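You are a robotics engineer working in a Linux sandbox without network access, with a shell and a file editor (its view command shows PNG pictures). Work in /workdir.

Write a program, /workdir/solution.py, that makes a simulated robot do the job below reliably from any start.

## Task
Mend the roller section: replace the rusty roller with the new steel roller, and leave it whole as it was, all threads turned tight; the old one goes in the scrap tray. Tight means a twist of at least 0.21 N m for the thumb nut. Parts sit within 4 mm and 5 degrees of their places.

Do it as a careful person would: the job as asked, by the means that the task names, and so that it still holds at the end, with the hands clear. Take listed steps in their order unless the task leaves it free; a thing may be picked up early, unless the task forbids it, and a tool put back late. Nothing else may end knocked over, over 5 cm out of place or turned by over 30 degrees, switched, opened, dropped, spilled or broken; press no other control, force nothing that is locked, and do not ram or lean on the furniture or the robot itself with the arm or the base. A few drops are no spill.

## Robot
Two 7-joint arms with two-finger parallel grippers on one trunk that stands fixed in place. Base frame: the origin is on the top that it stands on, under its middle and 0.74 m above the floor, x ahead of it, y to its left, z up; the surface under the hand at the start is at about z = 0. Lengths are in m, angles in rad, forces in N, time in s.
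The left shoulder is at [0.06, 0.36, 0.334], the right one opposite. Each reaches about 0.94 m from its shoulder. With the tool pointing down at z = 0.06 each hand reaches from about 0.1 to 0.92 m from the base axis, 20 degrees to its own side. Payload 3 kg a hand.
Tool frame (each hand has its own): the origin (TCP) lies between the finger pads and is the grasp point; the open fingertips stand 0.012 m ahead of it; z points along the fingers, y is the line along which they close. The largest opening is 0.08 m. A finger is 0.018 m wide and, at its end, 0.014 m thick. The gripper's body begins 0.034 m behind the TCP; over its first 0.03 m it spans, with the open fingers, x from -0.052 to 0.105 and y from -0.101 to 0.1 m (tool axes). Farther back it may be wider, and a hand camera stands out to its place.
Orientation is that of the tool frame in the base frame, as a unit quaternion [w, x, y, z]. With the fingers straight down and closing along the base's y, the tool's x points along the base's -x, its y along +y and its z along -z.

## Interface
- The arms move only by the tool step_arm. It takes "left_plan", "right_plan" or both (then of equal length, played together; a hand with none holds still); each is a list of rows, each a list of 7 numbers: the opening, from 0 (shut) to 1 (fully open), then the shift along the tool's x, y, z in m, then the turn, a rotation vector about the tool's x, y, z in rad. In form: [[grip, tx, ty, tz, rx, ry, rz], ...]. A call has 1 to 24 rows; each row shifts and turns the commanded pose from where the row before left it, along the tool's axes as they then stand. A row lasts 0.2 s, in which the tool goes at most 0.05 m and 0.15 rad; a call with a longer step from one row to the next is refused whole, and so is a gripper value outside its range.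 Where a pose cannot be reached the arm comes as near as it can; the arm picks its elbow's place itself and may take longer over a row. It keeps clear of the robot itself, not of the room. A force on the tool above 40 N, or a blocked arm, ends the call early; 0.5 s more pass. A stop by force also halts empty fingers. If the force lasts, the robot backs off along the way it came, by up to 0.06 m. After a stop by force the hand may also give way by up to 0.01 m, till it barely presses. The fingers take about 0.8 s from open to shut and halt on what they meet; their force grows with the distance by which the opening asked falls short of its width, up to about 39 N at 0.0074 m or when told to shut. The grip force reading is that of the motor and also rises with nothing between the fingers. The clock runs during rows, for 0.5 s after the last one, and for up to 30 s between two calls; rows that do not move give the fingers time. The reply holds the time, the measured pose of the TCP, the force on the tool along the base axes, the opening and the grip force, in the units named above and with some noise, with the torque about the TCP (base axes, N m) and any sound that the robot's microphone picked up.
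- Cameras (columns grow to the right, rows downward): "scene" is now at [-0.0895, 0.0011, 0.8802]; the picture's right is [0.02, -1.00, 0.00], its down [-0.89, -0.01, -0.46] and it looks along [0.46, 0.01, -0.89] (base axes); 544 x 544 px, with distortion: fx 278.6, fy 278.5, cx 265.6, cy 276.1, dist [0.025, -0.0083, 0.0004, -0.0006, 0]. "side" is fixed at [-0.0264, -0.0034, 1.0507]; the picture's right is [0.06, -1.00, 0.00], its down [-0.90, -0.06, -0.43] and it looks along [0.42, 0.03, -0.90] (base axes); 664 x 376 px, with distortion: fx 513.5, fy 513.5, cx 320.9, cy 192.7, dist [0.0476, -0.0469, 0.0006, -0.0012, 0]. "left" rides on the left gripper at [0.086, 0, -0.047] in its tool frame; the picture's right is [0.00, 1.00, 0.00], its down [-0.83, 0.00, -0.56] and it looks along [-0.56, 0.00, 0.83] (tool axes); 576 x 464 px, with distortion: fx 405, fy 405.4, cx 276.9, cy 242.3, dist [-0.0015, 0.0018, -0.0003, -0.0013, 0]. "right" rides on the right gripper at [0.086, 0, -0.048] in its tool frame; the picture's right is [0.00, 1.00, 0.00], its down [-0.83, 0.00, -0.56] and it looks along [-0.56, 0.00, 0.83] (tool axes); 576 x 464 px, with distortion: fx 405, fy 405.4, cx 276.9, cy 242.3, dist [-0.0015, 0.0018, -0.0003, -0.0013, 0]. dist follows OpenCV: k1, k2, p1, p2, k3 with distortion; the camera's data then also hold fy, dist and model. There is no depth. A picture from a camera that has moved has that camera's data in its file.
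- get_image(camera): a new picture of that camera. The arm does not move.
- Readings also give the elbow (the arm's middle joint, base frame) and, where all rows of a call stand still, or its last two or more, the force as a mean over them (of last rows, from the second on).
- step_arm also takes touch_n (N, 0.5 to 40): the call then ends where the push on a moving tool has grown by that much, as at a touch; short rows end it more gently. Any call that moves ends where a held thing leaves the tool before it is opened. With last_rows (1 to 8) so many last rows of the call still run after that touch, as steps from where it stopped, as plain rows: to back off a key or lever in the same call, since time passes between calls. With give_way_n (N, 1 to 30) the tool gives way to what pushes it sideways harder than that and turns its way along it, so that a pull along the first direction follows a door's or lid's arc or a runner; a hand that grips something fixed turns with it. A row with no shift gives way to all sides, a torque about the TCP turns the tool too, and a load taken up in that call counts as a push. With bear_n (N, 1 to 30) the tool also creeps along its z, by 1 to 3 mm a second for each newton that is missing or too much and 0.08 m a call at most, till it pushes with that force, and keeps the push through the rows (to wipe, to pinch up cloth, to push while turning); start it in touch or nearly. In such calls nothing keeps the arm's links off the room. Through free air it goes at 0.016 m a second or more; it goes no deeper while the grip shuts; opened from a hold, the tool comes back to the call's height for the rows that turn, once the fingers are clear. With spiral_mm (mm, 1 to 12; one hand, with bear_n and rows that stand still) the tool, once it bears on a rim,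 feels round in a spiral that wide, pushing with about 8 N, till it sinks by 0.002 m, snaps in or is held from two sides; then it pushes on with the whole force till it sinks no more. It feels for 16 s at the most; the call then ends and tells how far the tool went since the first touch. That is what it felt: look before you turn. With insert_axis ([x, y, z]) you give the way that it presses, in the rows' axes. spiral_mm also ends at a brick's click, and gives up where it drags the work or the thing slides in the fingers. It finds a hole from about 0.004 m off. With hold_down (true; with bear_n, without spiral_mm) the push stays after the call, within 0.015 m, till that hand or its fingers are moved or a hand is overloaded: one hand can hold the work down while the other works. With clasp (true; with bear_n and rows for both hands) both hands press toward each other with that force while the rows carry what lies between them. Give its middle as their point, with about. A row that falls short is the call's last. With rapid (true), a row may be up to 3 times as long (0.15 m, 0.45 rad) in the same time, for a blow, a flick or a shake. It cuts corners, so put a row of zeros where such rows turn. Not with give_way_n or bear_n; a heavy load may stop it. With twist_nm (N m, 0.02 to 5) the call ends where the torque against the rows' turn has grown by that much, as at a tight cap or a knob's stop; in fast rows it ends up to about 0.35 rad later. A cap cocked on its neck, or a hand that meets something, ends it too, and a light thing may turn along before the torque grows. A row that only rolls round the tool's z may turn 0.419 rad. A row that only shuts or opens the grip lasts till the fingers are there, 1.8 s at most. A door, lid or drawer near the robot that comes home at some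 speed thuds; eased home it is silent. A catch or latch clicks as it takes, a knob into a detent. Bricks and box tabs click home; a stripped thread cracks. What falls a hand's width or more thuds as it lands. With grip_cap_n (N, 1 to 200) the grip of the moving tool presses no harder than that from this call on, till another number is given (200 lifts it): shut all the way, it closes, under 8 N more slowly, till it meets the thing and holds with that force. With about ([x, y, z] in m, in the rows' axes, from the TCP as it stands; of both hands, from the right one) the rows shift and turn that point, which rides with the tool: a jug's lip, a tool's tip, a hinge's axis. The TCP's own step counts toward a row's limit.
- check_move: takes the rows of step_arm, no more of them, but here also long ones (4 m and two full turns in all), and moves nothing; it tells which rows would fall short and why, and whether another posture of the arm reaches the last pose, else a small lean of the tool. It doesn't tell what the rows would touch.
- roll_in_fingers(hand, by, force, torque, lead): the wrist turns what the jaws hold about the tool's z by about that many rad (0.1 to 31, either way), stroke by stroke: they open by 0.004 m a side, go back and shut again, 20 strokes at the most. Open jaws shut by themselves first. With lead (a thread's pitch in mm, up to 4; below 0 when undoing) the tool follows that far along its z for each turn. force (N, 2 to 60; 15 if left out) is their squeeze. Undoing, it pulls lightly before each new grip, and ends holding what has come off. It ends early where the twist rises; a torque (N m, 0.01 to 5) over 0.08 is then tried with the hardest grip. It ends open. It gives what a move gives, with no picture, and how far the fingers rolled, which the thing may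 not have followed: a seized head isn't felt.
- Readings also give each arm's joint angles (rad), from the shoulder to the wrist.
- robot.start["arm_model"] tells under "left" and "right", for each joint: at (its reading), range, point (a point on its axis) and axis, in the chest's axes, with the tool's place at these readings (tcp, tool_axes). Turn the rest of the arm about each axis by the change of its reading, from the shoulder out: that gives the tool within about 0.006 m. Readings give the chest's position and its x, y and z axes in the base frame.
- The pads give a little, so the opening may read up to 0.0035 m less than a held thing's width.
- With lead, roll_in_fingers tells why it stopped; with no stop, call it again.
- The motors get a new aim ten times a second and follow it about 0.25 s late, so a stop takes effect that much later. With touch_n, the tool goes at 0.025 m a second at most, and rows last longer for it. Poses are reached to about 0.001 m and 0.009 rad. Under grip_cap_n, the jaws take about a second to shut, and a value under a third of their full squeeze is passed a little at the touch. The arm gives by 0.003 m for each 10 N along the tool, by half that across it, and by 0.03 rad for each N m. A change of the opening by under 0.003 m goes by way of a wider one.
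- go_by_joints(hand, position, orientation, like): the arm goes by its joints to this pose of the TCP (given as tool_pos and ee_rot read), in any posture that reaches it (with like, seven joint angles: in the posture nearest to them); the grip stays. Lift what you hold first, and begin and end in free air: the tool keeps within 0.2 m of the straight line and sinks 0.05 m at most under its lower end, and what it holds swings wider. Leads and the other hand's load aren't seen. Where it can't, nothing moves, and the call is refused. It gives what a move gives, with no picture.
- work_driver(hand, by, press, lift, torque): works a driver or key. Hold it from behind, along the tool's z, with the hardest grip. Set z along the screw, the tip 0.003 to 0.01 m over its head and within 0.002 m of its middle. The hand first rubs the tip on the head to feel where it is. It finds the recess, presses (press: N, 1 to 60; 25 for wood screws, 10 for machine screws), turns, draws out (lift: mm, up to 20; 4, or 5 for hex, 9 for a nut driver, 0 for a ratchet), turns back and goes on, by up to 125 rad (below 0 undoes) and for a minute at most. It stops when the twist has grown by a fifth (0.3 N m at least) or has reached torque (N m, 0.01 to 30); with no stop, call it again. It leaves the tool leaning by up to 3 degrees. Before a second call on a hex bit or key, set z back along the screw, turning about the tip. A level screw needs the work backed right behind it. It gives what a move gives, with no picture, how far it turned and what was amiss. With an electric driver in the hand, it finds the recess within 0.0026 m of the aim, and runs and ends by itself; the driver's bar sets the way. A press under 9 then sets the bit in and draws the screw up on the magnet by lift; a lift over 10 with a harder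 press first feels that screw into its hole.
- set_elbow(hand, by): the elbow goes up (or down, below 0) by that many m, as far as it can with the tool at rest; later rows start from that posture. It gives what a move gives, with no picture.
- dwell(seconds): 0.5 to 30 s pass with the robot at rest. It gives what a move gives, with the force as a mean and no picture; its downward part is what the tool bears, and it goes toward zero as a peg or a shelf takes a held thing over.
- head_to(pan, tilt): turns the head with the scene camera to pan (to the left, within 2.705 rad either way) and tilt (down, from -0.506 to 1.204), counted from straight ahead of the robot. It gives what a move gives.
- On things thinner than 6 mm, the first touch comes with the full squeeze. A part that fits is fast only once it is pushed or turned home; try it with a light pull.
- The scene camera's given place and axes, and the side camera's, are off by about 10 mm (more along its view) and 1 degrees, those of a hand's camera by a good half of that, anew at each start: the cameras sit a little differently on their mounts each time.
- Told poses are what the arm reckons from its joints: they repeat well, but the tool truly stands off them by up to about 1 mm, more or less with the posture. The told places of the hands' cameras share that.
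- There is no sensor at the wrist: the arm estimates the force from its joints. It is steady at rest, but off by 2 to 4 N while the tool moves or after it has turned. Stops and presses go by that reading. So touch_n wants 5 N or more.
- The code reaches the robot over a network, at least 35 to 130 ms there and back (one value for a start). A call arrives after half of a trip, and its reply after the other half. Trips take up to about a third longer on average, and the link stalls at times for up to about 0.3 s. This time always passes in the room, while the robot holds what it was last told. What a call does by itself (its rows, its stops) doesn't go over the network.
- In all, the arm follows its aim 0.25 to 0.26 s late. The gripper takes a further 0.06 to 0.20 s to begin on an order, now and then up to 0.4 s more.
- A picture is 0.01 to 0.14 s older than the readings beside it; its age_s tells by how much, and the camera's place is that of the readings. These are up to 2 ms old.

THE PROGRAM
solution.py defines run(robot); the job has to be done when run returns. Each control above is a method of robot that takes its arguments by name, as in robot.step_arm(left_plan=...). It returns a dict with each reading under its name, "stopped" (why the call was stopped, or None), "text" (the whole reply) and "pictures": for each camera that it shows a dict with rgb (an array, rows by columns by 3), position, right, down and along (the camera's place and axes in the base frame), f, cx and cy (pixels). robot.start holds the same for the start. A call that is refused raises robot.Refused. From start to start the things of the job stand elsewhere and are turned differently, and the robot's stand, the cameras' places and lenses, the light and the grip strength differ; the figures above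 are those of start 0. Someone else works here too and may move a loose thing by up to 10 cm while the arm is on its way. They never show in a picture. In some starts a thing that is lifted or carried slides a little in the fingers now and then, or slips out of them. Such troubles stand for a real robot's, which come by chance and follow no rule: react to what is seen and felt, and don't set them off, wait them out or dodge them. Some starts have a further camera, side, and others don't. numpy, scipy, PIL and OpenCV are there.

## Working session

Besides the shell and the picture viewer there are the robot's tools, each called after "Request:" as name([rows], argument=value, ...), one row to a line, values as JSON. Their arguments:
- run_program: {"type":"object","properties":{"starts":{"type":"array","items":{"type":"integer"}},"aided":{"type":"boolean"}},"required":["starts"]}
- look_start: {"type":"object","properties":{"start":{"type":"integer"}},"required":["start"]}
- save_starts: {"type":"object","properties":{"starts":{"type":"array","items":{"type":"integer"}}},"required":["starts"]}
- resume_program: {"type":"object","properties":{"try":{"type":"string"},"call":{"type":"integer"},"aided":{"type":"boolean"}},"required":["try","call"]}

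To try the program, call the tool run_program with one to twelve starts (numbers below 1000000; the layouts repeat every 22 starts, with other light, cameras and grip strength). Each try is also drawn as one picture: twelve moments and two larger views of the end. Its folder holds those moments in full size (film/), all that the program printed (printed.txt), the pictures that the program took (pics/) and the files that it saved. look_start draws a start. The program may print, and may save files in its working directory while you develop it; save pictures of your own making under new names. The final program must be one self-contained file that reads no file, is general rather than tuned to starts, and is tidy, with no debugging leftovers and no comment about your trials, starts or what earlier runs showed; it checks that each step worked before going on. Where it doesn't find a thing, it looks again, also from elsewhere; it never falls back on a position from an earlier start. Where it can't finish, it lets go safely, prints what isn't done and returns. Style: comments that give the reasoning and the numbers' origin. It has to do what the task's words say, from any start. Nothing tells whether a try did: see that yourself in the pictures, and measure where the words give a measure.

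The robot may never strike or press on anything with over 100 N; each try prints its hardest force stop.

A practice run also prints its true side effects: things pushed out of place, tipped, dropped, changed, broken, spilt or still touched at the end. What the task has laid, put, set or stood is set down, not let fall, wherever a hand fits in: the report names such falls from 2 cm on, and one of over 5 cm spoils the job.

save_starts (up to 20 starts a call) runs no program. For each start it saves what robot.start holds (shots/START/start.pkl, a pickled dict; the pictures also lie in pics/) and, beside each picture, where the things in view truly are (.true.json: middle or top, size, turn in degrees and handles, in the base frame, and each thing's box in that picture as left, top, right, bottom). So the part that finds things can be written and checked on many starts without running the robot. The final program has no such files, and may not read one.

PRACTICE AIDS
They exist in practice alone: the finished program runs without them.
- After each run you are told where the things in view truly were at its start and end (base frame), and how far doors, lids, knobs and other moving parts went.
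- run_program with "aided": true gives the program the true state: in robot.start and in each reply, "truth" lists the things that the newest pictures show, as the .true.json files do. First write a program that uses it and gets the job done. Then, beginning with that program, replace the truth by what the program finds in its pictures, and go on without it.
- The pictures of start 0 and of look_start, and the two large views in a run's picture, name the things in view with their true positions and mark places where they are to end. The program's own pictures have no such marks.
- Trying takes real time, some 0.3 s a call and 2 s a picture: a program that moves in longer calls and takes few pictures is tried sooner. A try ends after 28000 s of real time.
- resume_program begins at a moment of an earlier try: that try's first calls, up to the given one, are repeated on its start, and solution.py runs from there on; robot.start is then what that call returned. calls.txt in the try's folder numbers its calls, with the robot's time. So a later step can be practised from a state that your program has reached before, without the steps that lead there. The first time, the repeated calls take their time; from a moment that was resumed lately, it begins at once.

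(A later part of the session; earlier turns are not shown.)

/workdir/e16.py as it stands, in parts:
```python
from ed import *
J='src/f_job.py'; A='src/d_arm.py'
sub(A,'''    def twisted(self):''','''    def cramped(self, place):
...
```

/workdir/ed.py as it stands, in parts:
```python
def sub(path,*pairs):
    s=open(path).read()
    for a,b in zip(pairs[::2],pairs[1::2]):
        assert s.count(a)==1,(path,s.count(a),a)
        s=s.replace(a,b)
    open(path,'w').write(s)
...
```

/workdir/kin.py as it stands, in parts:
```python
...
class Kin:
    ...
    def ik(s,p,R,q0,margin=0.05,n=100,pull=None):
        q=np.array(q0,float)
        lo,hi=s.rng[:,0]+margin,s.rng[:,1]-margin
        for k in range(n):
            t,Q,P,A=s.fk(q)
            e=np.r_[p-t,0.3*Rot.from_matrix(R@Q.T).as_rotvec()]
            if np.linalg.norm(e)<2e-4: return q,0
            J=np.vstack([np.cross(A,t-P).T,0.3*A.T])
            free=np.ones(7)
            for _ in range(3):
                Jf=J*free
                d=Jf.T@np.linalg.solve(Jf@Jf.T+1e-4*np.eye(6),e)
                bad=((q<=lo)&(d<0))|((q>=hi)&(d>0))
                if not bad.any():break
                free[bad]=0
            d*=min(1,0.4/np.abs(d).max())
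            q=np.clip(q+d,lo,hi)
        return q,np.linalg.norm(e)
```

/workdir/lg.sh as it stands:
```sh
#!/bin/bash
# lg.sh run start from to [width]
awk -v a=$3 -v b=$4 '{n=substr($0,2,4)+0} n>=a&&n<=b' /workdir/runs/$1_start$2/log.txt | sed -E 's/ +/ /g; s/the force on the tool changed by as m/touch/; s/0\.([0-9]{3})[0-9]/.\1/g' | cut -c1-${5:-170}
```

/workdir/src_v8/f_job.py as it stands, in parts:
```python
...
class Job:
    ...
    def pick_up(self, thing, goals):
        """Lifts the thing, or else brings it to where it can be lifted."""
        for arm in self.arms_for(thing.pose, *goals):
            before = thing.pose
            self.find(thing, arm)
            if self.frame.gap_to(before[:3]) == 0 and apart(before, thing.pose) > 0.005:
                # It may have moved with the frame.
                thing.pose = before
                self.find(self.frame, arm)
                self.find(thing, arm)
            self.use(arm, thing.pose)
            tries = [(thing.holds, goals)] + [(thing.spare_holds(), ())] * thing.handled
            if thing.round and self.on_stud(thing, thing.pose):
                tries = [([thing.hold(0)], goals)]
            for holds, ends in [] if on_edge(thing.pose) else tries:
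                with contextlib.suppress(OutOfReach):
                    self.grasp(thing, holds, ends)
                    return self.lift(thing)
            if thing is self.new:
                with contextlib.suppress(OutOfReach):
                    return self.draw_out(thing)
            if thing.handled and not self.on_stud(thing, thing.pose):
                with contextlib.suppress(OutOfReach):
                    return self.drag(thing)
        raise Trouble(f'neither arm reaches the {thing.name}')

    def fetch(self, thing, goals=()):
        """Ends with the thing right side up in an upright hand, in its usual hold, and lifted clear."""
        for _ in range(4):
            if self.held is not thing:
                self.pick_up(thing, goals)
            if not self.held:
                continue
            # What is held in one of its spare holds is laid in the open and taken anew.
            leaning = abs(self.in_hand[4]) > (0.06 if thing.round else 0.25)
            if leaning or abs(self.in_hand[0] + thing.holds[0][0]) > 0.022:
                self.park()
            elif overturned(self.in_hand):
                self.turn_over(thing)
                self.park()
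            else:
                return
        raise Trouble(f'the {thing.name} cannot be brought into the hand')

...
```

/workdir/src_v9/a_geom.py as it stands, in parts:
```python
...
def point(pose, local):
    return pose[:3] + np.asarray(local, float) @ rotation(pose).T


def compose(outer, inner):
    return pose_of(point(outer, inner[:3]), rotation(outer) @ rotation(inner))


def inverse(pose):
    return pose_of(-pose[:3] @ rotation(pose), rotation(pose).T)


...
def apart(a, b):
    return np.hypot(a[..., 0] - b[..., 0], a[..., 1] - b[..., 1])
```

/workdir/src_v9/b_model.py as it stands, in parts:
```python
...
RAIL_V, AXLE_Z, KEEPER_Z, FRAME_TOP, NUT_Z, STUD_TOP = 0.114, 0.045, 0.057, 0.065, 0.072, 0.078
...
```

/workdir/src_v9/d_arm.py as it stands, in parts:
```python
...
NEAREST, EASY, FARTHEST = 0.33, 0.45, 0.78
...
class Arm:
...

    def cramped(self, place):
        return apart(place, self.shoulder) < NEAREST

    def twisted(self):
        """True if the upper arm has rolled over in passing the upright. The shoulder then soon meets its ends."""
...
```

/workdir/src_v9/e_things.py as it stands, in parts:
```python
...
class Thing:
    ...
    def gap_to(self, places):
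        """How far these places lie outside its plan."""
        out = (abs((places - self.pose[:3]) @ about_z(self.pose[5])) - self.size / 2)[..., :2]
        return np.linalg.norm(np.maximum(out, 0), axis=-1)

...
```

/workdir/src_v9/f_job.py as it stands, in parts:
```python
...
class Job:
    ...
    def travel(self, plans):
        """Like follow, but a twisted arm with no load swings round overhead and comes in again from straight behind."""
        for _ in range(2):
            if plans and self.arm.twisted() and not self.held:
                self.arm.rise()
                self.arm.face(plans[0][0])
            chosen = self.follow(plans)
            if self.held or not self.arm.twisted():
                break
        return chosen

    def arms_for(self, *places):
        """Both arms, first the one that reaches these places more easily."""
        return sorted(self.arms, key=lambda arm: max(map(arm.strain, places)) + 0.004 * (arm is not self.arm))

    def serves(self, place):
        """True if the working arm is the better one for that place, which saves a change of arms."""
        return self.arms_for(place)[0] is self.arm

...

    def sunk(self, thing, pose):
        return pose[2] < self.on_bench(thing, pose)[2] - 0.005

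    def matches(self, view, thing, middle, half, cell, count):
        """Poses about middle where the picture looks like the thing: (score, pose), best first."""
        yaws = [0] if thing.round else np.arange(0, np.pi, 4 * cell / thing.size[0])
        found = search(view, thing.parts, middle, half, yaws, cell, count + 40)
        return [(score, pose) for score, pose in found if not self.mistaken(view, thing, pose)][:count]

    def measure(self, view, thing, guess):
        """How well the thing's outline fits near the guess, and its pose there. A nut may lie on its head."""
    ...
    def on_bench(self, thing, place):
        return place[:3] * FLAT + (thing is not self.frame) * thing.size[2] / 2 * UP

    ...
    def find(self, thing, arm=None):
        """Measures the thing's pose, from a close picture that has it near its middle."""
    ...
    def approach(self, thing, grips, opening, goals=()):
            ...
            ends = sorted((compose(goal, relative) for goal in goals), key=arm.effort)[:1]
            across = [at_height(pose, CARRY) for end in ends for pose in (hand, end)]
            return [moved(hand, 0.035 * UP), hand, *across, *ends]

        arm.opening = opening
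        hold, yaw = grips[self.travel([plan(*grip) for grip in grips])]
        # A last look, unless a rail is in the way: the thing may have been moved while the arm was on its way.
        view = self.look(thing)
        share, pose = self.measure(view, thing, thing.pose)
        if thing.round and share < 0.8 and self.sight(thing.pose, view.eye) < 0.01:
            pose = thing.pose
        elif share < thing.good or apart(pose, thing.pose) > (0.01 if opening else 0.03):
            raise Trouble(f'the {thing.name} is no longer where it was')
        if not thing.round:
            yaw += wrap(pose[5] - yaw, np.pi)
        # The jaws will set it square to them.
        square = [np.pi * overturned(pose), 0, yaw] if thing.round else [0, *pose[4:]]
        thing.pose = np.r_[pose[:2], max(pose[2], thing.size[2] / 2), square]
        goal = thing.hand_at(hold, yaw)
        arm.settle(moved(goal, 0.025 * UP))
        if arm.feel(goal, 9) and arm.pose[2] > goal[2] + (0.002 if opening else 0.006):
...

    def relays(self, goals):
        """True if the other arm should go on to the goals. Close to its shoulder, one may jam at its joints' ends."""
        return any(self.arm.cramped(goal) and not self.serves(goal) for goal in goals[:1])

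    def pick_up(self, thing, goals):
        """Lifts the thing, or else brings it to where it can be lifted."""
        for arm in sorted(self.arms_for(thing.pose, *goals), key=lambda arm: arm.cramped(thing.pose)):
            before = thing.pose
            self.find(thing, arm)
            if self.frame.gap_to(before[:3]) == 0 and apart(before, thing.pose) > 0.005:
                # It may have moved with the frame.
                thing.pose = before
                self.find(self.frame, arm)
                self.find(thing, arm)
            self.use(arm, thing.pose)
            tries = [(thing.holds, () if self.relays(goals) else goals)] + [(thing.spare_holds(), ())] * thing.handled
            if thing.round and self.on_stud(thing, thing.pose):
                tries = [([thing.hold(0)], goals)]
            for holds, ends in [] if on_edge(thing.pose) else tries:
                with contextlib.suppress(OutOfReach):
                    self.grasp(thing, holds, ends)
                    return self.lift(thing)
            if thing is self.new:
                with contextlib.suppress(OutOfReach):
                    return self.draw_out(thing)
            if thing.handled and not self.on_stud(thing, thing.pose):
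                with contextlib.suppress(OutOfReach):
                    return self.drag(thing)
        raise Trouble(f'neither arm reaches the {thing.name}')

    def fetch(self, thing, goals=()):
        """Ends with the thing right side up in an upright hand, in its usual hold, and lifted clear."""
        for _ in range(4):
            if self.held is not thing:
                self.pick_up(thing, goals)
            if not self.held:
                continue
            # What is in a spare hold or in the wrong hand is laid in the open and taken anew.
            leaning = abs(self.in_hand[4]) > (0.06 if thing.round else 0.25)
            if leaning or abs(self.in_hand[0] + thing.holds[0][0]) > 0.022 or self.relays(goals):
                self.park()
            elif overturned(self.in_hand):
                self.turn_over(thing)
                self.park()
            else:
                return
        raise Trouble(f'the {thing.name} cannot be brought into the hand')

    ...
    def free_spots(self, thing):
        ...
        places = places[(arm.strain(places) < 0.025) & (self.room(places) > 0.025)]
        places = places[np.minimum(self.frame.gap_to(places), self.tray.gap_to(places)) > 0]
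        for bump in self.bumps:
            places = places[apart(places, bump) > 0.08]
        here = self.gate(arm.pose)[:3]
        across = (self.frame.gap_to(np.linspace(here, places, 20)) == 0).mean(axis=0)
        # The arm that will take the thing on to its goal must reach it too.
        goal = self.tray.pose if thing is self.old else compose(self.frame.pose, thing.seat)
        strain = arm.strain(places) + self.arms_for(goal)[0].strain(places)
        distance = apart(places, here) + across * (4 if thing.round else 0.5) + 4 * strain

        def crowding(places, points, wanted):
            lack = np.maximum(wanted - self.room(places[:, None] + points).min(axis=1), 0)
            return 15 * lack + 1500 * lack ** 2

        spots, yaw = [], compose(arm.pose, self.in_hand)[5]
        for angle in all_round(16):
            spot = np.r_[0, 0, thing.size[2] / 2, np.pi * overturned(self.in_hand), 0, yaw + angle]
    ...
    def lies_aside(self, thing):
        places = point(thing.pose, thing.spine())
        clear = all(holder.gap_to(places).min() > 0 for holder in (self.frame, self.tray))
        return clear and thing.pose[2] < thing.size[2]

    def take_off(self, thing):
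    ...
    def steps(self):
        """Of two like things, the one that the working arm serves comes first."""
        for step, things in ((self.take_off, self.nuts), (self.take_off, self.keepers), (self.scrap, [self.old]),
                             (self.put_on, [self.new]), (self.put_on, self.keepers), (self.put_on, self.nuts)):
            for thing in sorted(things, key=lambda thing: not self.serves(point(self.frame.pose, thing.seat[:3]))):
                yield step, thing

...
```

```bash
cd /workdir; cat stress2.py; for s in 346 350; do echo "#### $s"; ./lg.sh 046 $s 0 3000 190 | grep -v unreach | awk '/===/{f=1} f' | tail -45; done
```

```text
# ---- practice-only stress: repeated drops of one part
_FRAMES={0: [0.354, 0.014], 1: [0.283, -0.036], 2: [0.224, -0.025], 3: [0.285, 0.085], 4: [0.276, 0.13], 5: [0.385, 0.057], 6: [0.341, -0.013], 7: [0.266, -0.049], 8: [0.298, 0.003], 9: [0.279, 0.081], 10: [0.282, 0.038], 11: [0.309, -0.143], 12: [0.311, 0.15], 13: [0.362, 0.07], 14: [0.376, -0.003], 15: [0.336, -0.126], 16: [0.251, 0.037], 17: [0.282, -0.134], 18: [0.317, -0.029], 19: [0.23, 0.064], 20: [0.344, 0.066], 21: [0.394, -0.027]}
_MODES={0:'nut',9:'nut',14:'nut',1:'nut',5:'keeper',7:'keeper',16:'roller',20:'roller'}

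_RNG=np.random.default_rng()
_go0=Arm.go
def _go_drop(self,*way,step=0.04,rate=0.14):
    job=_S['job']
    if job.held and step==0.025 and _S.get('armed'):
        _S['armed']=False; _S['dropped']=True
        rows=self.rows([self.wound(p) for p in way],step,rate)
        length=np.cumsum([np.linalg.norm(r[1:4])+0.004 for r in rows]); k=int(np.searchsorted(length,_RNG.random()*length[-1]))
        head,rows=rows[:max(k-12,0)],rows[max(k-12,0):k]+[[(self.gap+0.01)/0.08,*r[1:]] for r in (rows+[[0]*7]*4)[k:k+4]]
        if head: self.play(head)
        self.play(rows); self.jaws(0)
        print('=== DROP',job.held.name,'hand',self.pose.round(3),'uv',point(inverse(job.frame.pose),self.pose[:3]).round(3))
        raise Trouble('forced drop')
    return _go0(self,*way,step=step,rate=rate)
Arm.go=_go_drop
_work0=Job.work
def _work(self):
    c=[t['centre'][:2] for t in self.robot.start['truth'] if t['name']=='roller section frame'][0]
    L=min(_FRAMES,key=lambda L:np.linalg.norm(np.subtract(_FRAMES[L],c))); mode=_MODES.get(L); print('MODE',L,mode)
    if not mode: return _work0(self)
    _LIMIT.update(troubles=200,t=1600,step=450)
    self.stand_back(); self.attempt(self.survey); k=L%2
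    if mode=='keeper': self.attempt(self.take_off,self.nuts[k])
    thing={'nut':self.nuts[k],'keeper':self.keepers[k],'roller':self.new}[mode]
    holder,seats=(self.tray,[level([0,0,0.004],a) for a in (0,np.pi)]) if mode=='roller' else (self.frame,thing.seats())
    def cycle(thing):
        _S['armed']=False
        self.fetch(thing,[compose(holder.pose,s) for s in seats])
        if _S['dropped']: return print('=== RECOVERED in %.0f s'%(_S['t']-_S['t0']))
        if _RNG.random()<0.5: self.arrive(holder,seats); _S['armed']=True; self.park()
        else: _S['armed']=True; self.arrive(holder,seats)
    while True:
        _S['dropped']=False; _S['t0']=_S['t']
        if not self.attempt(cycle,thing): return print('Not done: stuck')
Job.work=_work
#### 346
[ 111 228] === DROP new roller hand [ 0.34 -0.059 0.125 -0.005 0.003 -2.235] uv [ 0.088 -0.097 0.125]
[ 111 228] Trouble: forced drop.
[ 111 228] recover left
[ 116 235] measure new roller 0.00 [ .309 -.098 0.02 0. 0. -2.2349] d [0. 0. 0. 0. 0. 0.] ERR [ 20.2 -135.1 -25. ] -39.0 tilt 0 | 0:0/35 1:0/14 2:3/26 3:0/2 4:0/11
[ 116 235] best_fit new roller 0.48 [ .291 -.220 .021 -0. .003 1.571 ] ERR [-157.7 -190.9 -32.1] 71.0 tilt 154
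[ 119 253] best_fit new roller 0.85 [ 0.166 .022 .020 -0. .002 1.5891] ERR [ 27. -12.4 -24.1] 0.0 tilt 0
[ 123 275] measure new roller 0.64 [ .169 .021 0.017 -0. .004 1.5873] d [ 3.7 -0.8 -3.9 0. 2.1 -1.8] ERR [ 30.7 -13.1 -28. ] -0.1 tilt 0 | 0:47/59 1:2/9 2:0/1 5:3/3
[ 123 275] best_fit new roller 0.87 [.185 .022 .016 0. .006 1.5901] ERR [ 46.7 -12.8 -28.1] 0.1 tilt 0
[ 123 275] draw_out new roller left
[ 123 275] drag new roller left
[ 123 275] ways_out new roller 0 []
[ 136 324] measure new roller 0.91 [ .187 .033 .021 -0. -.007 -1.5569] d [ 1.7 11.3 4.4 -0. -1.7 -5.4] ERR [ 48.4 -1.5 -23.7] -0.2 tilt 0 | 2:72/74 3:5/7
[ 140 334] measure frame 0.92 [0.25 .035 .000 .000 .000 .010] d [-0.8 -1. 0.2 0.6 -0.3 -5.3] ERR [-1. -1.3 0.1] -0.4 tilt 0 | 0:14/27 2:51/64 3:1/1 6:64/64 7:16/16 8:66/66 9:11/11 10:5/5 12:
[ 144 343] measure new roller 0.83 [ .187 .029 .020 .000 -.006 -1.5579] d [ 2.4 8.1 3.1 0. -0.6 -1.1] ERR [ 48.1 -5.5 -24.8] -0.3 tilt 0 | 2:70/72 3:2/6
[ 144 343] draw_out new roller right
[ 144 343] drag new roller right
[ 144 343] ways_out new roller 0 []
[ 144 343] Trouble: neither arm reaches the new roller.
[ 144 343] recover right
[ 158 380] measure new roller 0.00 [ .185 .023 .015 .000 -.006 -1.5503] d [-1.7 -5.6 -4.5 -0. 0. 7.6] ERR [ 46.4 -11.1 -29.3] 0.2 tilt 0 | 2:61/61 3:3/4
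[ 158 380] best_fit new roller 0.68 [ .147 0.053 .030 -0. .093 1.6394] ERR [ 8.3 18. -14.8] 2.9 tilt 0
[ 161 401] measure new roller 0.00 [ .144 .052 .030 -0. .083 1.545 ] d [ -2.7 -0.3 0.1 0. -10. -94.4] ERR [ 5.6 17.7 -14.7] -2.5 tilt 0 | 2:34/34 5:2/3
[ 161 401] best_fit new roller 0.85 [ .300 .040 .032 -0. -0.151 1.7345] ERR [ 11.1 3.6 -12.4] 8.4 tilt 0
[ 176 455] best_fit new roller 0.89 [.163 .046 .019 0. .001 1.5807] ERR [ 24.7 11.2 -25.1] -0.4 tilt 0
[ 188 497] measure new roller 0.52 [ .168 .046 .015 -0. -.001 1.5837] d [ 5.1 0. -4.2 -0. -3.2 3. ] ERR [ 29.8 11.2 -29.3] -0.3 tilt 0 | 0:51/62 3:0/12 5:6/15
[ 188 497] best_fit new roller 0.79 [ .188 .035 .024 -0. -.000 1.5873] ERR [ 49.8 0.9 -20.1] -0.1 tilt 0
[ 192 522] measure frame 0.84 [ .250 .037 -.000 .000 -.000 .016] d [ 0.8 1.6 -0.2 -0.3 -0.5 5.8] ERR [-0.2 0.3 -0.1] -0.1 tilt 0 | 0:32/56 1:11/11 2:63/72 6:61/61 7:11/11 8:63/63 9:9/15 11:0
[ 196 532] measure new roller 0.86 [ .185 .025 .015 .000 -.008 -1.5492] d [-2.2 -5.5 -4.1 -0. -2.4 2.8] ERR [ 46.8 -9.7 -29.2] 0.2 tilt 0 | 2:61/61 3:3/4
[ 196 532] draw_out new roller left
[ 196 532] drag new roller left
[ 196 532] ways_out new roller 1 [[-0.138, -0.144, 0.0]]
[ 209 567] measure new roller 0.82 [ .186 .025 .019 .000 -.012 -1.555 ] d [ 0.6 0.3 3.9 0. -3.3 -5.7] ERR [ 47.4 -9.4 -25.3] -0.1 tilt 0 | 2:66/68 3:2/6
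[ 209 567] draw_out new roller right
[ 209 567] drag new roller right
[ 209 567] ways_out new roller 0 []
[ 209 567] Trouble: neither arm reaches the new roller.
[ 209 567] recover right
[ 223 605] measure new roller 0.82 [ .186 .021 .017 .000 -.010 -1.548 ] d [ 0.3 -4.4 -1.9 -0. 1.5 6.9] ERR [ 47.7 -13.8 -27.2] 0.3 tilt 0 | 0:0/1 2:60/60 3:3/4 4:3/5
[ 223 605] draw_out new roller left
[ 223 605] drag new roller left
[ 223 605] ways_out new roller 0 []
[ 228 624] Not done: ABORT
[ 228 624] END cpu 149
#### 350
[ 118 238] === DROP new roller hand [ 0.385 -0.323 0.116 -0.006 -0. -3.8 ] uv [ 0.067 -0.385 0.116]
[ 118 238] Trouble: forced drop.
[ 118 238] recover left
[ 123 245] measure new roller 0.11 [ .344 -.289 .030 0. .020 -.631] d [-0.1 1.8 10.2 0. 20.6 27.9] ERR [ -67.5 -187.9 10.2] -22.2 tilt 90 | 0:6/66 1:1/14 2:7/70 3:2/15 4:0/11 5:4/11
[ 123 245] best_fit new roller 0.91 [ .333 -.247 .099 -0. .007 1.5753] ERR [ -78.6 -145.5 79.1] -75.7 tilt 90
[ 126 263] measure new roller 0.39 [ .313 -.243 .118 0. -.003 1.5701] d [-19.9 4. 19.4 0. -11.5 -5.2] ERR [ -98.4 -141.5 98.5] -76.0 tilt 90 | 0:72/77 1:7/16 2:5/76 3:1/16 4:4/11 5:4/12
[ 126 263] best_fit new roller 0.78 [ 0.411 -.103 .022 -0. -.019 2.9125] ERR [-1. -1.5 2.1] 0.9 tilt 90
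[ 129 287] best_fit new roller 0.52 [ .275 -.226 .050 0. .005 1.5711] ERR [-136.8 -124.7 30.5] -76.0 tilt 90
[ 129 287] overview left
[ 136 310] head_matches new roller 
[ 143 329] best_fit new roller 0.51 [ .320 .338 .086 -0. -.070 1.554 ] ERR [ 89.7 265.6 41.8] 3.0 tilt 0
[ 155 369] best_fit new roller 0.43 [ .551 0.555 .069 -0. 0.144 1.5775] ERR [ 95.5 497. 24.2] 4.4 tilt 0
[ 168 410] best_fit new roller 0.95 [ .266 .076 .037 -0. .148 1.4772] ERR [35.8 3.2 -7.5] -1.4 tilt 0
[ 180 446] measure new roller 0.63 [.264 0.092 .037 0. .240 1.3321] d [ -2.4 15.8 -0.1 0. 92.1 -145. ] ERR [33.4 19. -7.5] -9.7 tilt 0 | 2:61/61 3:2/14 5:3/12
[ 180 446] best_fit new roller 0.84 [ .336 0.09 .033 -0. 0.005 1.4973] ERR [-44.6 27. -11.3] -0.2 tilt 0
[ 183 468] measure new roller 0.71 [ .343 .090 .030 -0. 0.007 1.498 ] d [ 7.4 0.3 -2.9 0. 2. 0.6] ERR [-37.2 27.3 -14.2] -0.2 tilt 0 | 2:58/59 3:6/8 4:2/3 5:0/6
[ 183 468] best_fit new roller 0.79 [ .256 .089 .033 -0. .001 1.5016] ERR [ 25.4 16.2 -11.6] 0.0 tilt 0
[ 186 489] best_fit new roller 0.79 [ .426 .034 .035 -0. .148 1.5195] ERR [-29.7 -23.8 -9.6] 1.1 tilt 0
[ 189 505] measure new roller 0.53 [ .419 .035 .041 -0. .087 1.5515] d [ -6.9 1.6 5.8 0. -61.3 32. ] ERR [-36.6 -22.2 -3.8] 2.9 tilt 0 | 0:3/3 1:4/9 2:30/63 3:6/9 4:5/9 5:4/11
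[ 189 505] best_fit new roller 0.68 [.417 .075 0.032 0. .088 1.4469] ERR [ 36.9 12.8 -13. ] -3.1 tilt 0
[ 192 529] measure new roller 0.71 [ .418 .077 .030 -0. .086 1.4412] d [ 0.8 1.5 -1.8 -0. -2.5 -5.6] ERR [ 37.7 14.3 -14.8] -3.4 tilt 0 | 2:63/63 3:3/8 5:3/8
[ 192 529] best_fit new roller 0.70 [ .341 .031 .063 -0. .007 1.5033] ERR [-39.1 -31.3 18.7] 0.1 tilt 0
[ 192 529] draw_out new roller left
[ 192 529] drag new roller left
[ 192 529] ways_out new roller 4 [[0.019, 0.149, 0.0], [0.026, 0.198, 0.0]]
[ 204 581] measure new roller 0.74 [ .419 .075 .028 0. -.075 -1.6921] d [ 0.4 -1.9 -1.4 0. 10.8 8.2] ERR [ 38.1 12.4 -16.2] -3.0 tilt 0 | 0:61/61 1:3/8 4:1/4
[ 204 581] best_fit new roller 0.67 [ 0.33 .021 .131 -0. -.005 1.5051] ERR [-51. -41.4 86.7] 0.2 tilt 0
[ 204 581] draw_out new roller right
[ 204 581] drag new roller right
[ 204 581] ways_out new roller 4 [[0.018, 0.149, 0.0], [0.024, 0.199, 0.0]]
[ 204 581] Trouble: neither arm reaches the new roller.
[ 204 581] recover right
[ 212 621] Not done: ABORT
[ 212 621] END cpu 233
```

```bash
cd /workdir; for s in 339 335 337; do echo "#### $s"; ./lg.sh 046 $s 0 3000 175 | grep -v unreach | tac | awk '{print} /=== DROP/{exit}' | tac | head -42; done; grep -h "===" runs/046_start33[015]/log.txt runs/046_start344/log.txt runs/046_start33[79]/log.txt | grep -c RECOV
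```

```text
#### 339
[ 618 1054] === DROP thumb nut hand [ 0.442 0.312 0.104 -0.008 -0.009 0.394] uv [0.177 0.22 0.103]
[ 618 1054] Trouble: forced drop.
[ 618 1054] recover right
[ 623 1060] measure thumb nut 0.00 [.437 .310 .007 0. 0. .394] d [0. 0. 0. 0. 0. 0.] ERR [123.5 90.3 -7.5] 0.0 tilt 90 | 0:0/40 3:0/11
[ 623 1060] best_fit thumb nut 0.53 [ 0.379 .319 .005 .000 -.000 -0. ] ERR [65. 99.1 -9.4] 0.0 tilt 90
[ 626 1069] measure thumb nut 0.00 [ 0.379 .319 .007 0. 0. -0. ] d [ 0. 0. 1.9 -0.1 0.5 0. ] ERR [65. 99.1 -7.5] 0.0 tilt 90 | 0:3/3
[ 626 1069] best_fit thumb nut 0.65 [.309 .425 .020 1.4377 .002 1.6287] ERR [ -4.8 205.2 5.1] 0.0 tilt 90
[ 629 1080] best_fit thumb nut 0.60 [ .334 .169 .014 1.5671 .000 -1.5064] ERR [ 20.1 -50.9 -0.8] 0.0 tilt 90
[ 632 1091] measure thumb nut 0.38 [ .333 0.17 .013 1.4483 .000 -1.5199] d [ -1. 0.8 -1.2 -118.8 -0.1 -13.5] ERR [ 19.2 -50. -1.9] 0.0 tilt 90 | 0:15/34 3:0/8
[ 632 1091] best_fit thumb nut 0.59 [ .359 .105 .087 1.5623 -.000 -1.4869] ERR [ 45.6 -114.5 72.5] 0.0 tilt 90
[ 635 1100] measure thumb nut 0.21 [ .358 .100 .094 1.4784 .001 -1.3556] d [ -0.8 -4.9 7. -84. 2.2 131.4] ERR [ 44.9 -119.3 79.5] 0.0 tilt 90 | 0:8/53 2:4/12
[ 635 1100] best_fit thumb nut 0.43 [ 0.401 .189 .071 -.000 -.000 -.000] ERR [ 87. -30.4 56.3] 0.0 tilt 90
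[ 635 1100] overview right
[ 642 1120] head_matches thumb nut [0.16 0.19 0. ] ERR [-156. -28. -7.5] 0.0 tilt 90 ; [ 0.18 -0.05 0. ] ERR [-110. -15. -64.5] 0.0 tilt 0
[ 649 1136] best_fit thumb nut 0.73 [ .342 .310 .011 1.5785 .000 -.007] ERR [28.9 90.6 -3.6] 0.0 tilt 90
[ 652 1146] measure thumb nut 0.43 [.344 .307 .016 1.5357 0. .049] d [ 1.8 -2.7 5.4 -42.8 -0.4 57.1] ERR [30.7 87.9 1.8] 0.0 tilt 90 | 0:9/25 2:5/9
[ 652 1146] best_fit thumb nut 0.44 [ .342 .307 0.006 1.6418 -.000 -1.373 ] ERR [28.8 87.7 -9. ] 0.0 tilt 90
[ 664 1179] best_fit thumb nut 0.58 [ .215 -.127 .015 .000 .000 -0. ] ERR [-70.6 -94.9 -56.2] 0.0 tilt 0
[ 675 1214] twisted right [ 0.1 -0.5 1.2 3. 1. 0.6 -1.5]
[ 675 1214] twisted right [ 0.1 -0.5 1.2 3. 1. 0.6 -1.5]
[ 680 1226] twisted right [ 0.1 -0.5 1.2 3. 1. 0.6 -1.5]
[ 681 1226] measure thumb nut 0.25 [ 0.216 -.121 .019 3.1421 .000 0. ] d [ 0.7 6.6 4.1 3141.9 0.4 0.1] ERR [-70. -88.4 -52.1] 0.0 tilt 0 | 0:10/24 3:0/10
[ 681 1226] best_fit thumb nut 0.39 [ .281 -.057 .070 -.004 .000 .000] ERR [ -4.7 -24.5 -1.2] 0.0 tilt 0
[ 681 1226] twisted right [ 0.1 -0.5 1.2 3. 1. 0.6 -1.5]
[ 686 1242] best_fit thumb nut 0.50 [ .596 .229 .018 1.5873 -.000 -2.3502] ERR [282.7 9.9 3.7] 0.0 tilt 90
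[ 689 1255] best_fit thumb nut 0.78 [ .310 .438 .015 1.6136 -.001 -1.4089] ERR [ -3.1 218.7 0.8] 0.0 tilt 90
[ 692 1266] measure thumb nut 0.37 [ .307 .432 0.02 1.5937 0.001 -1.2333] d [ -3.2 -6.1 4.1 -20. 2.8 175.6] ERR [ -6.4 212.5 5. ] 0.0 tilt 90 | 0:10/23 2:1/8
[ 692 1266] best_fit thumb nut 0.56 [ .307 .439 0.021 1.5897 .001 -2.4223] ERR [ -6.6 219.7 6. ] 0.0 tilt 90
[ 695 1276] measure thumb nut 0.50 [ .307 .439 .021 1.5681 -.001 -2.4052] d [ -0.4 0.2 0.8 -21.6 -2.6 17.1] ERR [ -6.9 219.9 6.7] 0.0 tilt 90 | 0:8/13 3:2/6
[ 695 1276] best_fit thumb nut 0.59 [ .307 0.44 .021 1.5831 .001 -2.4244] ERR [ -6.7 220. 6.3] 0.0 tilt 90
[ 707 1312] best_fit thumb nut 0.37 [ 0.613 .629 .017 1.5569 -0.001 1.499 ] ERR [299. 409.3 2.1] 0.0 tilt 90
[ 718 1345] best_fit thumb nut 0.70 [ .341 0.327 .006 .000 .000 -.000] ERR [ 27.6 107. -8.5] 0.0 tilt 90
[ 721 1357] measure thumb nut 0.26 [ .344 .322 .007 -.000 .000 -.000] d [ 2.4 -4.8 0.7 -0.3 0.5 -0. ] ERR [ 30.1 102.2 -7.8] 0.0 tilt 90 | 0:6/25 2:3/7
[ 721 1357] best_fit thumb nut 0.50 [ .341 .316 .004 1.6682 .009 -1.1904] ERR [ 27.2 96.7 -10.7] 0.0 tilt 90
[ 724 1367] best_fit thumb nut 0.70 [ .647 .067 .041 3.1423 -.000 0. ] ERR [ 333.9 -152.9 26.8] 0.0 tilt 90
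[ 727 1378] measure thumb nut -0.15 [.647 .067 .041 3.1416 0. 0. ] d [ 0. 0. 0. -0.8 0.8 0. ] ERR [ 333.9 -152.9 26.8] 0.0 tilt 90 | 0:0/20 2:0/8
[ 727 1378] best_fit thumb nut 0.64 [ .619 .069 .021 1.5818 -.000 1.4989] ERR [ 305.3 -150.4 6.9] 0.0 tilt 90
[ 727 1378] drag thumb nut right
[ 727 1378] ways_out thumb nut 2 [[0.025, -0.002, -0.0], [-0.025, 0.002, 0.0]]
[ 740 1419] measure thumb nut 0.29 [ .612 .106 .032 1.5958 -.000 1.5987] d [-6.4 36.9 10.2 13.9 -0.6 99.8] ERR [ 298.9 -113.5 17.1] 0.0 tilt 90 | 0:1/12 3:7/8
[ 740 1419] best_fit thumb nut 0.56 [.598 .123 .014 1.5871 .000 .822] ERR [284.1 -96.5 -0.6] 0.0 tilt 90
[ 744 1436] measure thumb nut 0.00 [.598 .123 .014 1.5708 0. .822] d [ 0. 0. 0. -16.3 -0.7 0. ] ERR [284.1 -96.5 -0.6] 0.0 tilt 90 | 0:0/16 2:0/8
#### 335
[ 775 1389] === DROP keeper hand [ 0.359 -0.047 0.124 -0.004 0.001 0.538] uv [-0.005 -0.106 0.125]
[ 775 1389] Trouble: forced drop.
[ 775 1389] recover right
[ 780 1394] measure keeper 0.07 [ .351 -0.054 .002 -0. -.004 -2.6364] d [ -1.2 -3.5 -4.8 -0. -4.6 -33.3] ERR [-24.2 46. -4.8] 34.9 tilt 0 | 0:6/87
[ 780 1394] best_fit keeper 0.90 [ .376 -.099 .004 -.040 .017 3.0304] ERR [ 0.6 0.7 -2.9] -0.4 tilt 0
[ 783 1408] measure keeper 1.00 [ .378 -.100 .004 -.033 .006 3.0346] d [ 1.6 -1.1 0.6 7. -10.5 4.2] ERR [ 2.2 -0.4 -2.3] -0.1 tilt 0 | 0:149/149 2:8/8 4:8/8
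[ 786 1411] measure frame 0.96 [ .386 .056 -.000 .000 0. -.203] d [0.2 0.1 0.4 0. 0.8 1.6] ERR [ 1.3 -0.7 -0.5] -0.7 tilt 0 | 1:22/22 2:88/89 3:12/12 6:61/61 7:12/12 8:63/63 9
[ 789 1415] measure keeper 0.07 [ .350 -.054 .006 -.000 -.001 -2.6237] d [ -2.4 -4.3 -0.8 -0. -0.9 -22.2] ERR [-25.1 45.2 -0.4] 35.7 tilt 0 | 0:4/86
[ 789 1415] best_fit keeper 0.95 [ .376 -.099 .006 -.110 .001 3.0331] ERR [ 0.6 0.5 -0.2] -0.2 tilt 0
[ 792 1436] measure keeper 0.00 [ .381 -.100 -.000 -.085 .020 3.0355] d [ 5. -1.1 -7. 24.9 18.6 2.4] ERR [ 5.5 -0.7 -7.2] -0.1 tilt 0 | 0:152/152 2:8/8 4:8/8 6:0/1
[ 792 1436] best_fit keeper 1.00 [ .376 -0.1 .006 -.000 .000 3.035 ] ERR [ 0.8 0. -0.4] -0.1 tilt 0
[ 792 1436] drag keeper right
[ 792 1436] ways_out keeper 0 []
[ 804 1470] measure keeper 1.00 [ .376 -.099 .006 0. -.001 3.0462] d [-0.1 0.7 0.2 0.1 -2.3 11.3] ERR [ 0.7 0.7 -0.2] 0.5 tilt 0 | 0:152/152 2:8/8 4:8/8
[ 804 1470] drag keeper left
[ 804 1470] ways_out keeper 1 [[-0.1, 0.01, 0.0]]
[ 808 1482] measure keeper 0.87 [ .377 -.097 .005 .011 -.010 3.0589] d [ 0.6 1.7 -0.9 11.1 -9.2 12.7] ERR [ 1.2 2.4 -1.1] 1.3 tilt 0 | 0:127/141 4:11/14 6:10/11
[ 817 1495] stop: touch z .026 F [-1.4, 2.1, 0.8] grip 0.0 32.4
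[ 822 1507] measure keeper 1.00 [ .340 -.100 .007 .000 -.006 3.0465] d [ 31.7 -9. 0.2 0.3 4.5 -12.4] ERR [-0.1 1.4 0.2] 0.5 tilt 0 | 0:145/145 4:8/8 6:9/9
[ 822 1507] drag keeper left
[ 822 1507] ways_out keeper 2 [[-0.06, 0.006, 0.0], [-0.1, 0.009, 0.0]]
[ 826 1518] measure keeper 0.68 [ .341 -.100 .006 .001 -.001 3.0483] d [ 0.7 0.5 -0.8 0.8 4.5 1.9] ERR [ 0.6 1.9 -0.6] 0.7 tilt 0 | 0:109/136 4:0/10 6:10/11
[ 826 1518] Trouble: the keeper is no longer where it was.
[ 826 1518] recover left
[ 841 1558] measure keeper 1.00 [ .341 -.100 .006 .000 -.001 3.0458] d [ 0.5 -0.3 -0.4 0.2 5.1 -0.7] ERR [ 0.4 1.1 -0.2] 0.5 tilt 0 | 0:151/151 2:8/8 4:8/8
[ 841 1558] drag keeper left
[ 841 1558] ways_out keeper 2 [[-0.06, 0.006, 0.0], [-0.1, 0.01, 0.0]]
[ 845 1569] measure keeper 0.67 [ .341 -.100 .006 .001 -.000 3.0467] d [0.1 0.2 0.1 1.3 0.7 0.9] ERR [ 0.5 1.3 -0.2] 0.6 tilt 0 | 0:108/137 4:0/10 6:10/11
[ 845 1569] Trouble: the keeper is no longer where it was.
[ 845 1569] recover left
[ 851 1582] measure keeper 1.00 [ .341 -.101 .007 .000 -.002 3.0457] d [-0.3 -0.2 0.5 -0.1 -1.2 -0.1] ERR [0.1 0.9 0.3] 0.5 tilt 0 | 0:151/151 2:8/8 4:8/8
[ 851 1582] drag keeper left
[ 851 1582] ways_out keeper 2 [[-0.06, 0.006, 0.0], [-0.1, 0.01, 0.0]]
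[ 855 1594] measure keeper 0.68 [ .341 -.101 .007 -.000 -.000 3.0458] d [ 0.7 0. -0.2 -0.6 2.3 0. ] ERR [0.8 0.9 0.1] 0.5 tilt 0 | 0:109/138 4:0/12 6:10/11
[ 855 1594] Trouble: the keeper is no longer where it was.
[ 855 1594] recover left
[ 858 1603] Not done: ABORT
[ 858 1603] END cpu 351
#### 337
[ 203 416] === DROP keeper hand [ 0.256 0.024 0.125 0.004 -0.002 0.198] uv [0.005 0.074 0.126]
[ 203 416] Trouble: forced drop.
[ 203 416] recover right
[ 208 421] measure keeper 0.59 [ .238 .022 .008 -.000 -.002 .184] d [-10.8 0.1 1.8 -0.3 -2.9 -13.8] ERR [ -6.4 -30.3 -66.2] -1.4 tilt 76 | 0:42/50 2:0/9
[ 208 421] best_fit keeper 0.82 [ .360 .043 .010 1.5708 -0. .182] ERR [115.2 -9.8 -64.1] -1.6 tilt 76
[ 211 441] measure keeper -0.07 [ .360 .043 .010 1.5708 -0. .182] d [0. 0. 0. 0. 0. 0.] ERR [115.2 -9.8 -64.1] -1.6 tilt 76 | 0:0/96
[ 211 441] best_fit keeper 0.74 [ .314 .085 0.011 1.5708 -0. .179] ERR [ 69.6 32.1 -64. ] -1.7 tilt 76
[ 214 460] best_fit keeper 0.88 [.251 .026 .010 1.5708 0. .182] ERR [ 6.7 -26.7 -64.1] -1.5 tilt 76
[ 217 474] measure keeper 0.57 [.235 .020 .010 1.5708 0. .183] d [-15.8 -5.4 -0. -0. 0. 0.7] ERR [ -9.1 -32.1 -64.1] -1.5 tilt 76 | 0:65/74 3:0/4
[ 217 474] best_fit keeper 0.86 [ .218 .035 .043 -.000 -.000 .183] ERR [-26.5 -17.3 -31.8] -1.5 tilt 76
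[ 220 490] measure frame 0.74 [ 0.266 -.049 -.000 0. .001 0.198 ] d [-0.2 0.1 0.2 0. 0.8 -0.4] ERR [-0. -0.5 -0.1] -0.7 tilt 0 | 1:5/21 2:85/92 3:21/21 6:63/63 7:5/13 8:65/65 
[ 220 490] best_fit frame 0.71 [ .263 -.048 .001 0. -.000 .197] ERR [-2.8 0.2 1.8] -0.7 tilt 0
[ 223 505] measure keeper 0.52 [ .249 .023 .006 -0. -.005 .185] d [ -0.2 1. -0.5 -0. -5.9 -12.4] ERR [ 4.1 -29.4 -68.3] -1.4 tilt 76 | 0:37/44 2:0/5 4:0/4
[ 223 505] best_fit keeper 0.81 [ .359 .042 0.011 1.5708 -0. .182] ERR [114.2 -10.1 -64. ] -1.5 tilt 76
[ 226 528] measure keeper -0.07 [ .359 .042 0.011 1.5708 -0. .182] d [0. 0. 0. 0. 0. 0.] ERR [114.2 -10.1 -64. ] -1.5 tilt 76 | 0:0/95
[ 226 528] best_fit keeper 0.71 [ .391 .099 0.011 1.5708 -0. .182] ERR [146.7 46.2 -64. ] -1.6 tilt 76
[ 229 549] best_fit keeper 0.88 [ .251 .026 .010 1.5708 -0. .182] ERR [ 6.9 -26.4 -64.1] -1.5 tilt 76
[ 232 564] measure keeper 0.55 [ .252 .023 .010 1.5708 -0. .182] d [ 0.5 -3.2 -0. -0. 0. -0. ] ERR [ 7.4 -29.6 -64.1] -1.5 tilt 76 | 0:65/74 3:0/5
[ 232 564] best_fit keeper 0.98 [ .211 .033 .041 -0. -.001 .183] ERR [-33.2 -19.7 -33.4] -1.5 tilt 76
[ 236 584] measure keeper 0.53 [ .211 .027 0.046 .000 -.001 0.183 ] d [-0.2 -5.6 4.4 0.4 -0.1 -0.7] ERR [-33.4 -25.2 -29. ] -1.5 tilt 76 | 0:49/72 2:2/8 6:0/1
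[ 236 584] best_fit keeper 0.67 [ .220 .015 .027 -0. .011 .171] ERR [-24.9 -37.6 -47.8] -2.2 tilt 76
[ 236 584] overview right
[ 244 622] head_matches keeper [0.24 0.07 0.16] ERR [ 0. 13. -68.] -2.8 tilt 76 ; [ 0.42 -0.13 0.24] ERR [133. 28. -50.] 1.8 tilt 0
[ 251 643] best_fit keeper 0.77 [.286 .113 0.011 1.5708 0. .191] ERR [ 41.4 60.5 -64. ] -1.0 tilt 76
[ 263 687] measure keeper -0.07 [.286 .113 0.011 1.5708 0. .191] d [0. 0. 0. 0. 0. 0.] ERR [ 41.4 60.5 -64. ] -1.0 tilt 76 | 0:0/154
[ 263 687] best_fit keeper 0.95 [ .283 .047 0.029 -.000 -.148 .235] ERR [ 38.1 -5.2 -46. ] 1.5 tilt 76
[ 266 706] measure keeper 0.66 [ .284 .063 .031 0.002 -.144 .175] d [ 1.8 15.8 2.4 2.3 3.9 -59.9] ERR [ 39.9 10.6 -43.7] -1.9 tilt 76 | 0:52/58 6:0/8
[ 266 706] best_fit keeper 0.63 [ .257 .058 .033 -.041 -.132 .176] ERR [ 12.1 5.6 -41.4] -1.9 tilt 76
[ 278 751] best_fit keeper 0.48 [ .733 .186 .032 .208 0.161 -3.1224] ERR [488.5 133.7 -42.4] -10.9 tilt 76
[ 290 789] best_fit keeper 0.27 [.099 .653 .012 .000 .006 3.1312] ERR [-145.1 600.1 -62.2] -12.6 tilt 76
[ 301 832] best_fit keeper 0.25 [ .653 .155 0.011 1.5708 -0. 1.6224] ERR [408.8 102.9 -64. ] 81.0 tilt 76
[ 307 862] Not done: ABORT
[ 307 862] END cpu 319
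44
```

```bash
cd /workdir; sed -n 1,45p src/b_model.py; cat ed.py; grep -n "take_off" *.py src/*.py | grep -v -E "^(e[0-9]|sol|ex)" | cut -c1-140
```

```text
# ======== What the parts look like

# The parts' sizes, from fitting these outlines to close pictures of them.
# In the frame's axes, u runs along the rails, v along the rollers, and z up from the bench.
KEEPER = np.array([0.300, 0.0219, 0.014])
PIN_U, PIN_TOP, PIN_HOLE, STUD_HOLE = 0.136, 0.061, 0.00345, 0.0047
NUT_RADIUS, NUT_HEIGHT, WHEEL, COLLAR, BORE = 0.0147, 0.015, 0.010, 0.008, 0.00435
ROLLER_RADIUS, BODY, CAP_RADIUS, CAP_END, STUB_RADIUS, STUB_END = 0.020, 0.099, 0.019, 0.101, 0.005, 0.118
TRAY = np.array([0.290, 0.120, 0.040])
RAIL = np.array([0.300, 0.022, 0.050])
RAIL_V, AXLE_Z, KEEPER_Z, FRAME_TOP, NUT_Z, STUD_TOP = 0.114, 0.045, 0.057, 0.065, 0.072, 0.078
PITCH, THREAD = 0.00125, 6.1 * 2 * np.pi  # a nut's travel for each turn, and its turn from loose to tight
SLOTS = (-0.1125, -0.0375, 0.0375, 0.1125)
STUDS = np.array([[0, -RAIL_V, 0], [0, RAIL_V, 0]])
BENCH = np.array([0.35, 0.0, 0.0])  # the middle of the bench that both arms reach


class Part:
    """A convex piece of a thing. Its outline is looked for in the named colour channels, from afar in the first.

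    sign is +1 where the inside is higher in them, -1 where lower, 0 if either.
    A part with no channel only hides others; one that is not solid hides nothing.
    """

    def __init__(self, corners, channels='', sign=0, solid=True):
        self.corners, self.channels, self.sign = corners, channels.split(), sign
        self.planes = np.unique(ConvexHull(corners).equations.round(7), axis=0) if solid else None

    def rim(self, view, pose):
        """Points along its outline, clockwise in the picture."""
        corners = point(pose, self.corners)
        pixels, ahead = view.project(corners)
        if ahead.sum() < 3:
            return corners[:0]
        hull = cv2.convexHull(pixels[ahead].astype(np.float32), clockwise=False, returnPoints=False)[:, 0]
        return corners[ahead][np.r_[hull, hull[0]]]


class Sleeve(Part):
    """One border of the half of a roller's body that faces the camera.

    Borders 0 and 2 are the long edges; 1 and 3 are the arcs where the body meets the dark end caps.
    """

def sub(path,*pairs):
    s=open(path).read()
    for a,b in zip(pairs[::2],pairs[1::2]):
        assert s.count(a)==1,(path,s.count(a),a)
        s=s.replace(a,b)
    open(path,'w').write(s)
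def between(path,a,b,new):
    s=open(path).read(); i=s.index(a); j=s.index(b,i+1) if b else len(s)
    open(path,'w').write(s[:i]+new+s[j:])
dbg.py:56:        if name in('survey','take_off','scrap','put_on'): _S['t0']=_S['t']
dbg.py:63:for _n in ('survey','take_off','scrap','put_on','unscrew','screw_on','draw_out','overview','recover','park','turn_over','drag'): _
stress2.py:28:    if mode=='keeper': self.attempt(self.take_off,self.nuts[k])
src/f_job.py:810:    def take_off(self, thing):
src/f_job.py:880:        for step, things in ((self.take_off, self.nuts), (self.take_off, self.keepers), (self.scrap, [self.old]),
```

```bash
cd /workdir; export OMP_NUM_THREADS=1; cat > e20.py <<'E'
from ed import *
J='src/f_job.py'; A='src/d_arm.py'
sub(A,'''    def cramped(self, place):
        return apart(place, self.shoulder) < NEAREST
''','''    def cramped(self, place):
        """True if the arm may jam there. Its elbow is then within 0.2 rad of its end, or has to swing out."""
        return apart(place, self.shoulder) < NEAREST - 0.01
''')
sub(J,'''    def relays(self, goals):
        """True if the other arm should go on to the goals. Close to its shoulder, one may jam at its joints' ends."""
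        return any(self.arm.cramped(goal) and not self.serves(goal) for goal in goals[:1])

''','',
'''        for arm in sorted(self.arms_for(thing.pose, *goals), key=lambda arm: arm.cramped(thing.pose)):
''','''        for arm in self.arms_for(thing.pose, *goals):
''',
'''(thing.holds, () if self.relays(goals) else goals)''','''(thing.holds, goals)''',
'''            # What is in a spare hold or in the wrong hand is laid in the open and taken anew.
''','''            # What is held in one of its spare holds is laid in the open and taken anew.
''',
''' > 0.022 or self.relays(goals):''',''' > 0.022:''',
'''        strain = arm.strain(places) + self.arms_for(goal)[0].strain(places)
''','''        onward = self.arms_for(goal)[0].strain(places)
        strain = arm.strain(places) + onward + 5 * np.maximum(onward - 0.025, 0)
''',
'''    def take_off(self, thing):
        if thing.handled and not self.held:
            self.find(thing)
        if self.held or not self.lies_aside(thing):
''','''    def stranded(self, thing):
        """True if the only arm that can well take it from where it lies would be cramped at its seat."""
        seat = compose(self.frame.pose, thing.seat)
        return self.arms_for(thing.pose, seat)[0].cramped(seat)

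    def lay_aside(self, thing):
        """Ends with the thing on the free bench, ready to be put on."""
        if thing.handled and not self.held:
            self.find(thing)
        if self.held or not self.lies_aside(thing) or self.stranded(thing):
''',
'''        """Of two like things, the one that the working arm serves comes first."""
        for step, things in ((self.take_off, self.nuts), (self.take_off, self.keepers), (self.scrap, [self.old]),
                             (self.put_on, [self.new]), (self.put_on, self.keepers), (self.put_on, self.nuts)):
''','''        """The new roller is seen to first, while the bench that both arms reach is still free.

        Of two like things, the one that the working arm serves comes first.
        """
        parts = [self.new], self.keepers, self.nuts
        order = [(self.lay_aside, things) for things in ([self.new], self.nuts, self.keepers)]
        for step, things in order + [(self.scrap, [self.old])] + [(self.put_on, things) for things in parts]:
''',
'''        parts = [self.new], self.keepers, self.nuts
        order = [(self.lay_aside, things) for things in ([self.new], self.nuts, self.keepers)]
        for step, things in order + [(self.scrap, [self.old])] + [(self.put_on, things) for things in parts]:
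''','''        for step, things in ((self.lay_aside, [self.new]), (self.lay_aside, self.nuts), (self.lay_aside, self.keepers),
                             (self.scrap, [self.old]),
                             (self.put_on, [self.new]), (self.put_on, self.keepers), (self.put_on, self.nuts)):
''',
'''            for _ in range(2):
                try:
                    view = self.look_down''','''            for _ in range(3):
                try:
                    view = self.look_down''',
'''        elif share < thing.good or apart(pose, thing.pose) > (0.01 if opening else 0.03):
''','''        elif share < good or apart(pose, thing.pose) > leeway:
''',
'''        share, pose = self.measure(view, thing, thing.pose)
        if thing.round and share < 0.8 and''','''        share, pose = self.measure(view, thing, thing.pose)
        # Shut fingers hide more of it, and need not meet it as exactly.
        good, leeway = (thing.good, 0.01) if opening else (0.6, 0.03)
        if thing.round and share < 0.8 and''',
'''    def sunk(self, thing, pose):
        return pose[2] < self.on_bench(thing, pose)[2] - 0.005
''','''    def sunk(self, thing, pose):
        """True if it would be in the bench, or is too long to have fallen in under the rollers and would lie there."""
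        if thing.handled and not thing.round and self.frame.gap_to(pose[:3]) == 0:
            # Only the empty bay takes it, with one end up.
            u, _, z = point(inverse(self.frame.pose), pose[:3])
            in_bay = abs(u - np.array(self.idle)).min() > 0.045 and abs(pose[4]) > 0.08
            return z + thing.size[2] / 2 < FRAME_TOP - 0.008 and not in_bay
        return pose[2] < self.on_bench(thing, pose)[2] - 0.005
''')
E
python e20.py; sed -i "s/take_off/lay_aside/g" dbg.py stress2.py; grep -n "take_off" *.py | grep -v -E "^(e[0-9]|sol|ex)" | cut -c1-140; grep -n "sunk" src/*.py
```

```text
src/f_job.py:193:        """True if the thing would be sunk or hidden there, or if a known part of much its shape shows there."""
src/f_job.py:204:        return self.sunk(thing, pose) or view.covered(point(pose, thing.spine()) + thing.size[2] / 2 * UP).mean() > 0.8
src/f_job.py:206:    def sunk(self, thing, pose):
src/f_job.py:235:        elif self.sunk(thing, pose) and not thing.round:
```

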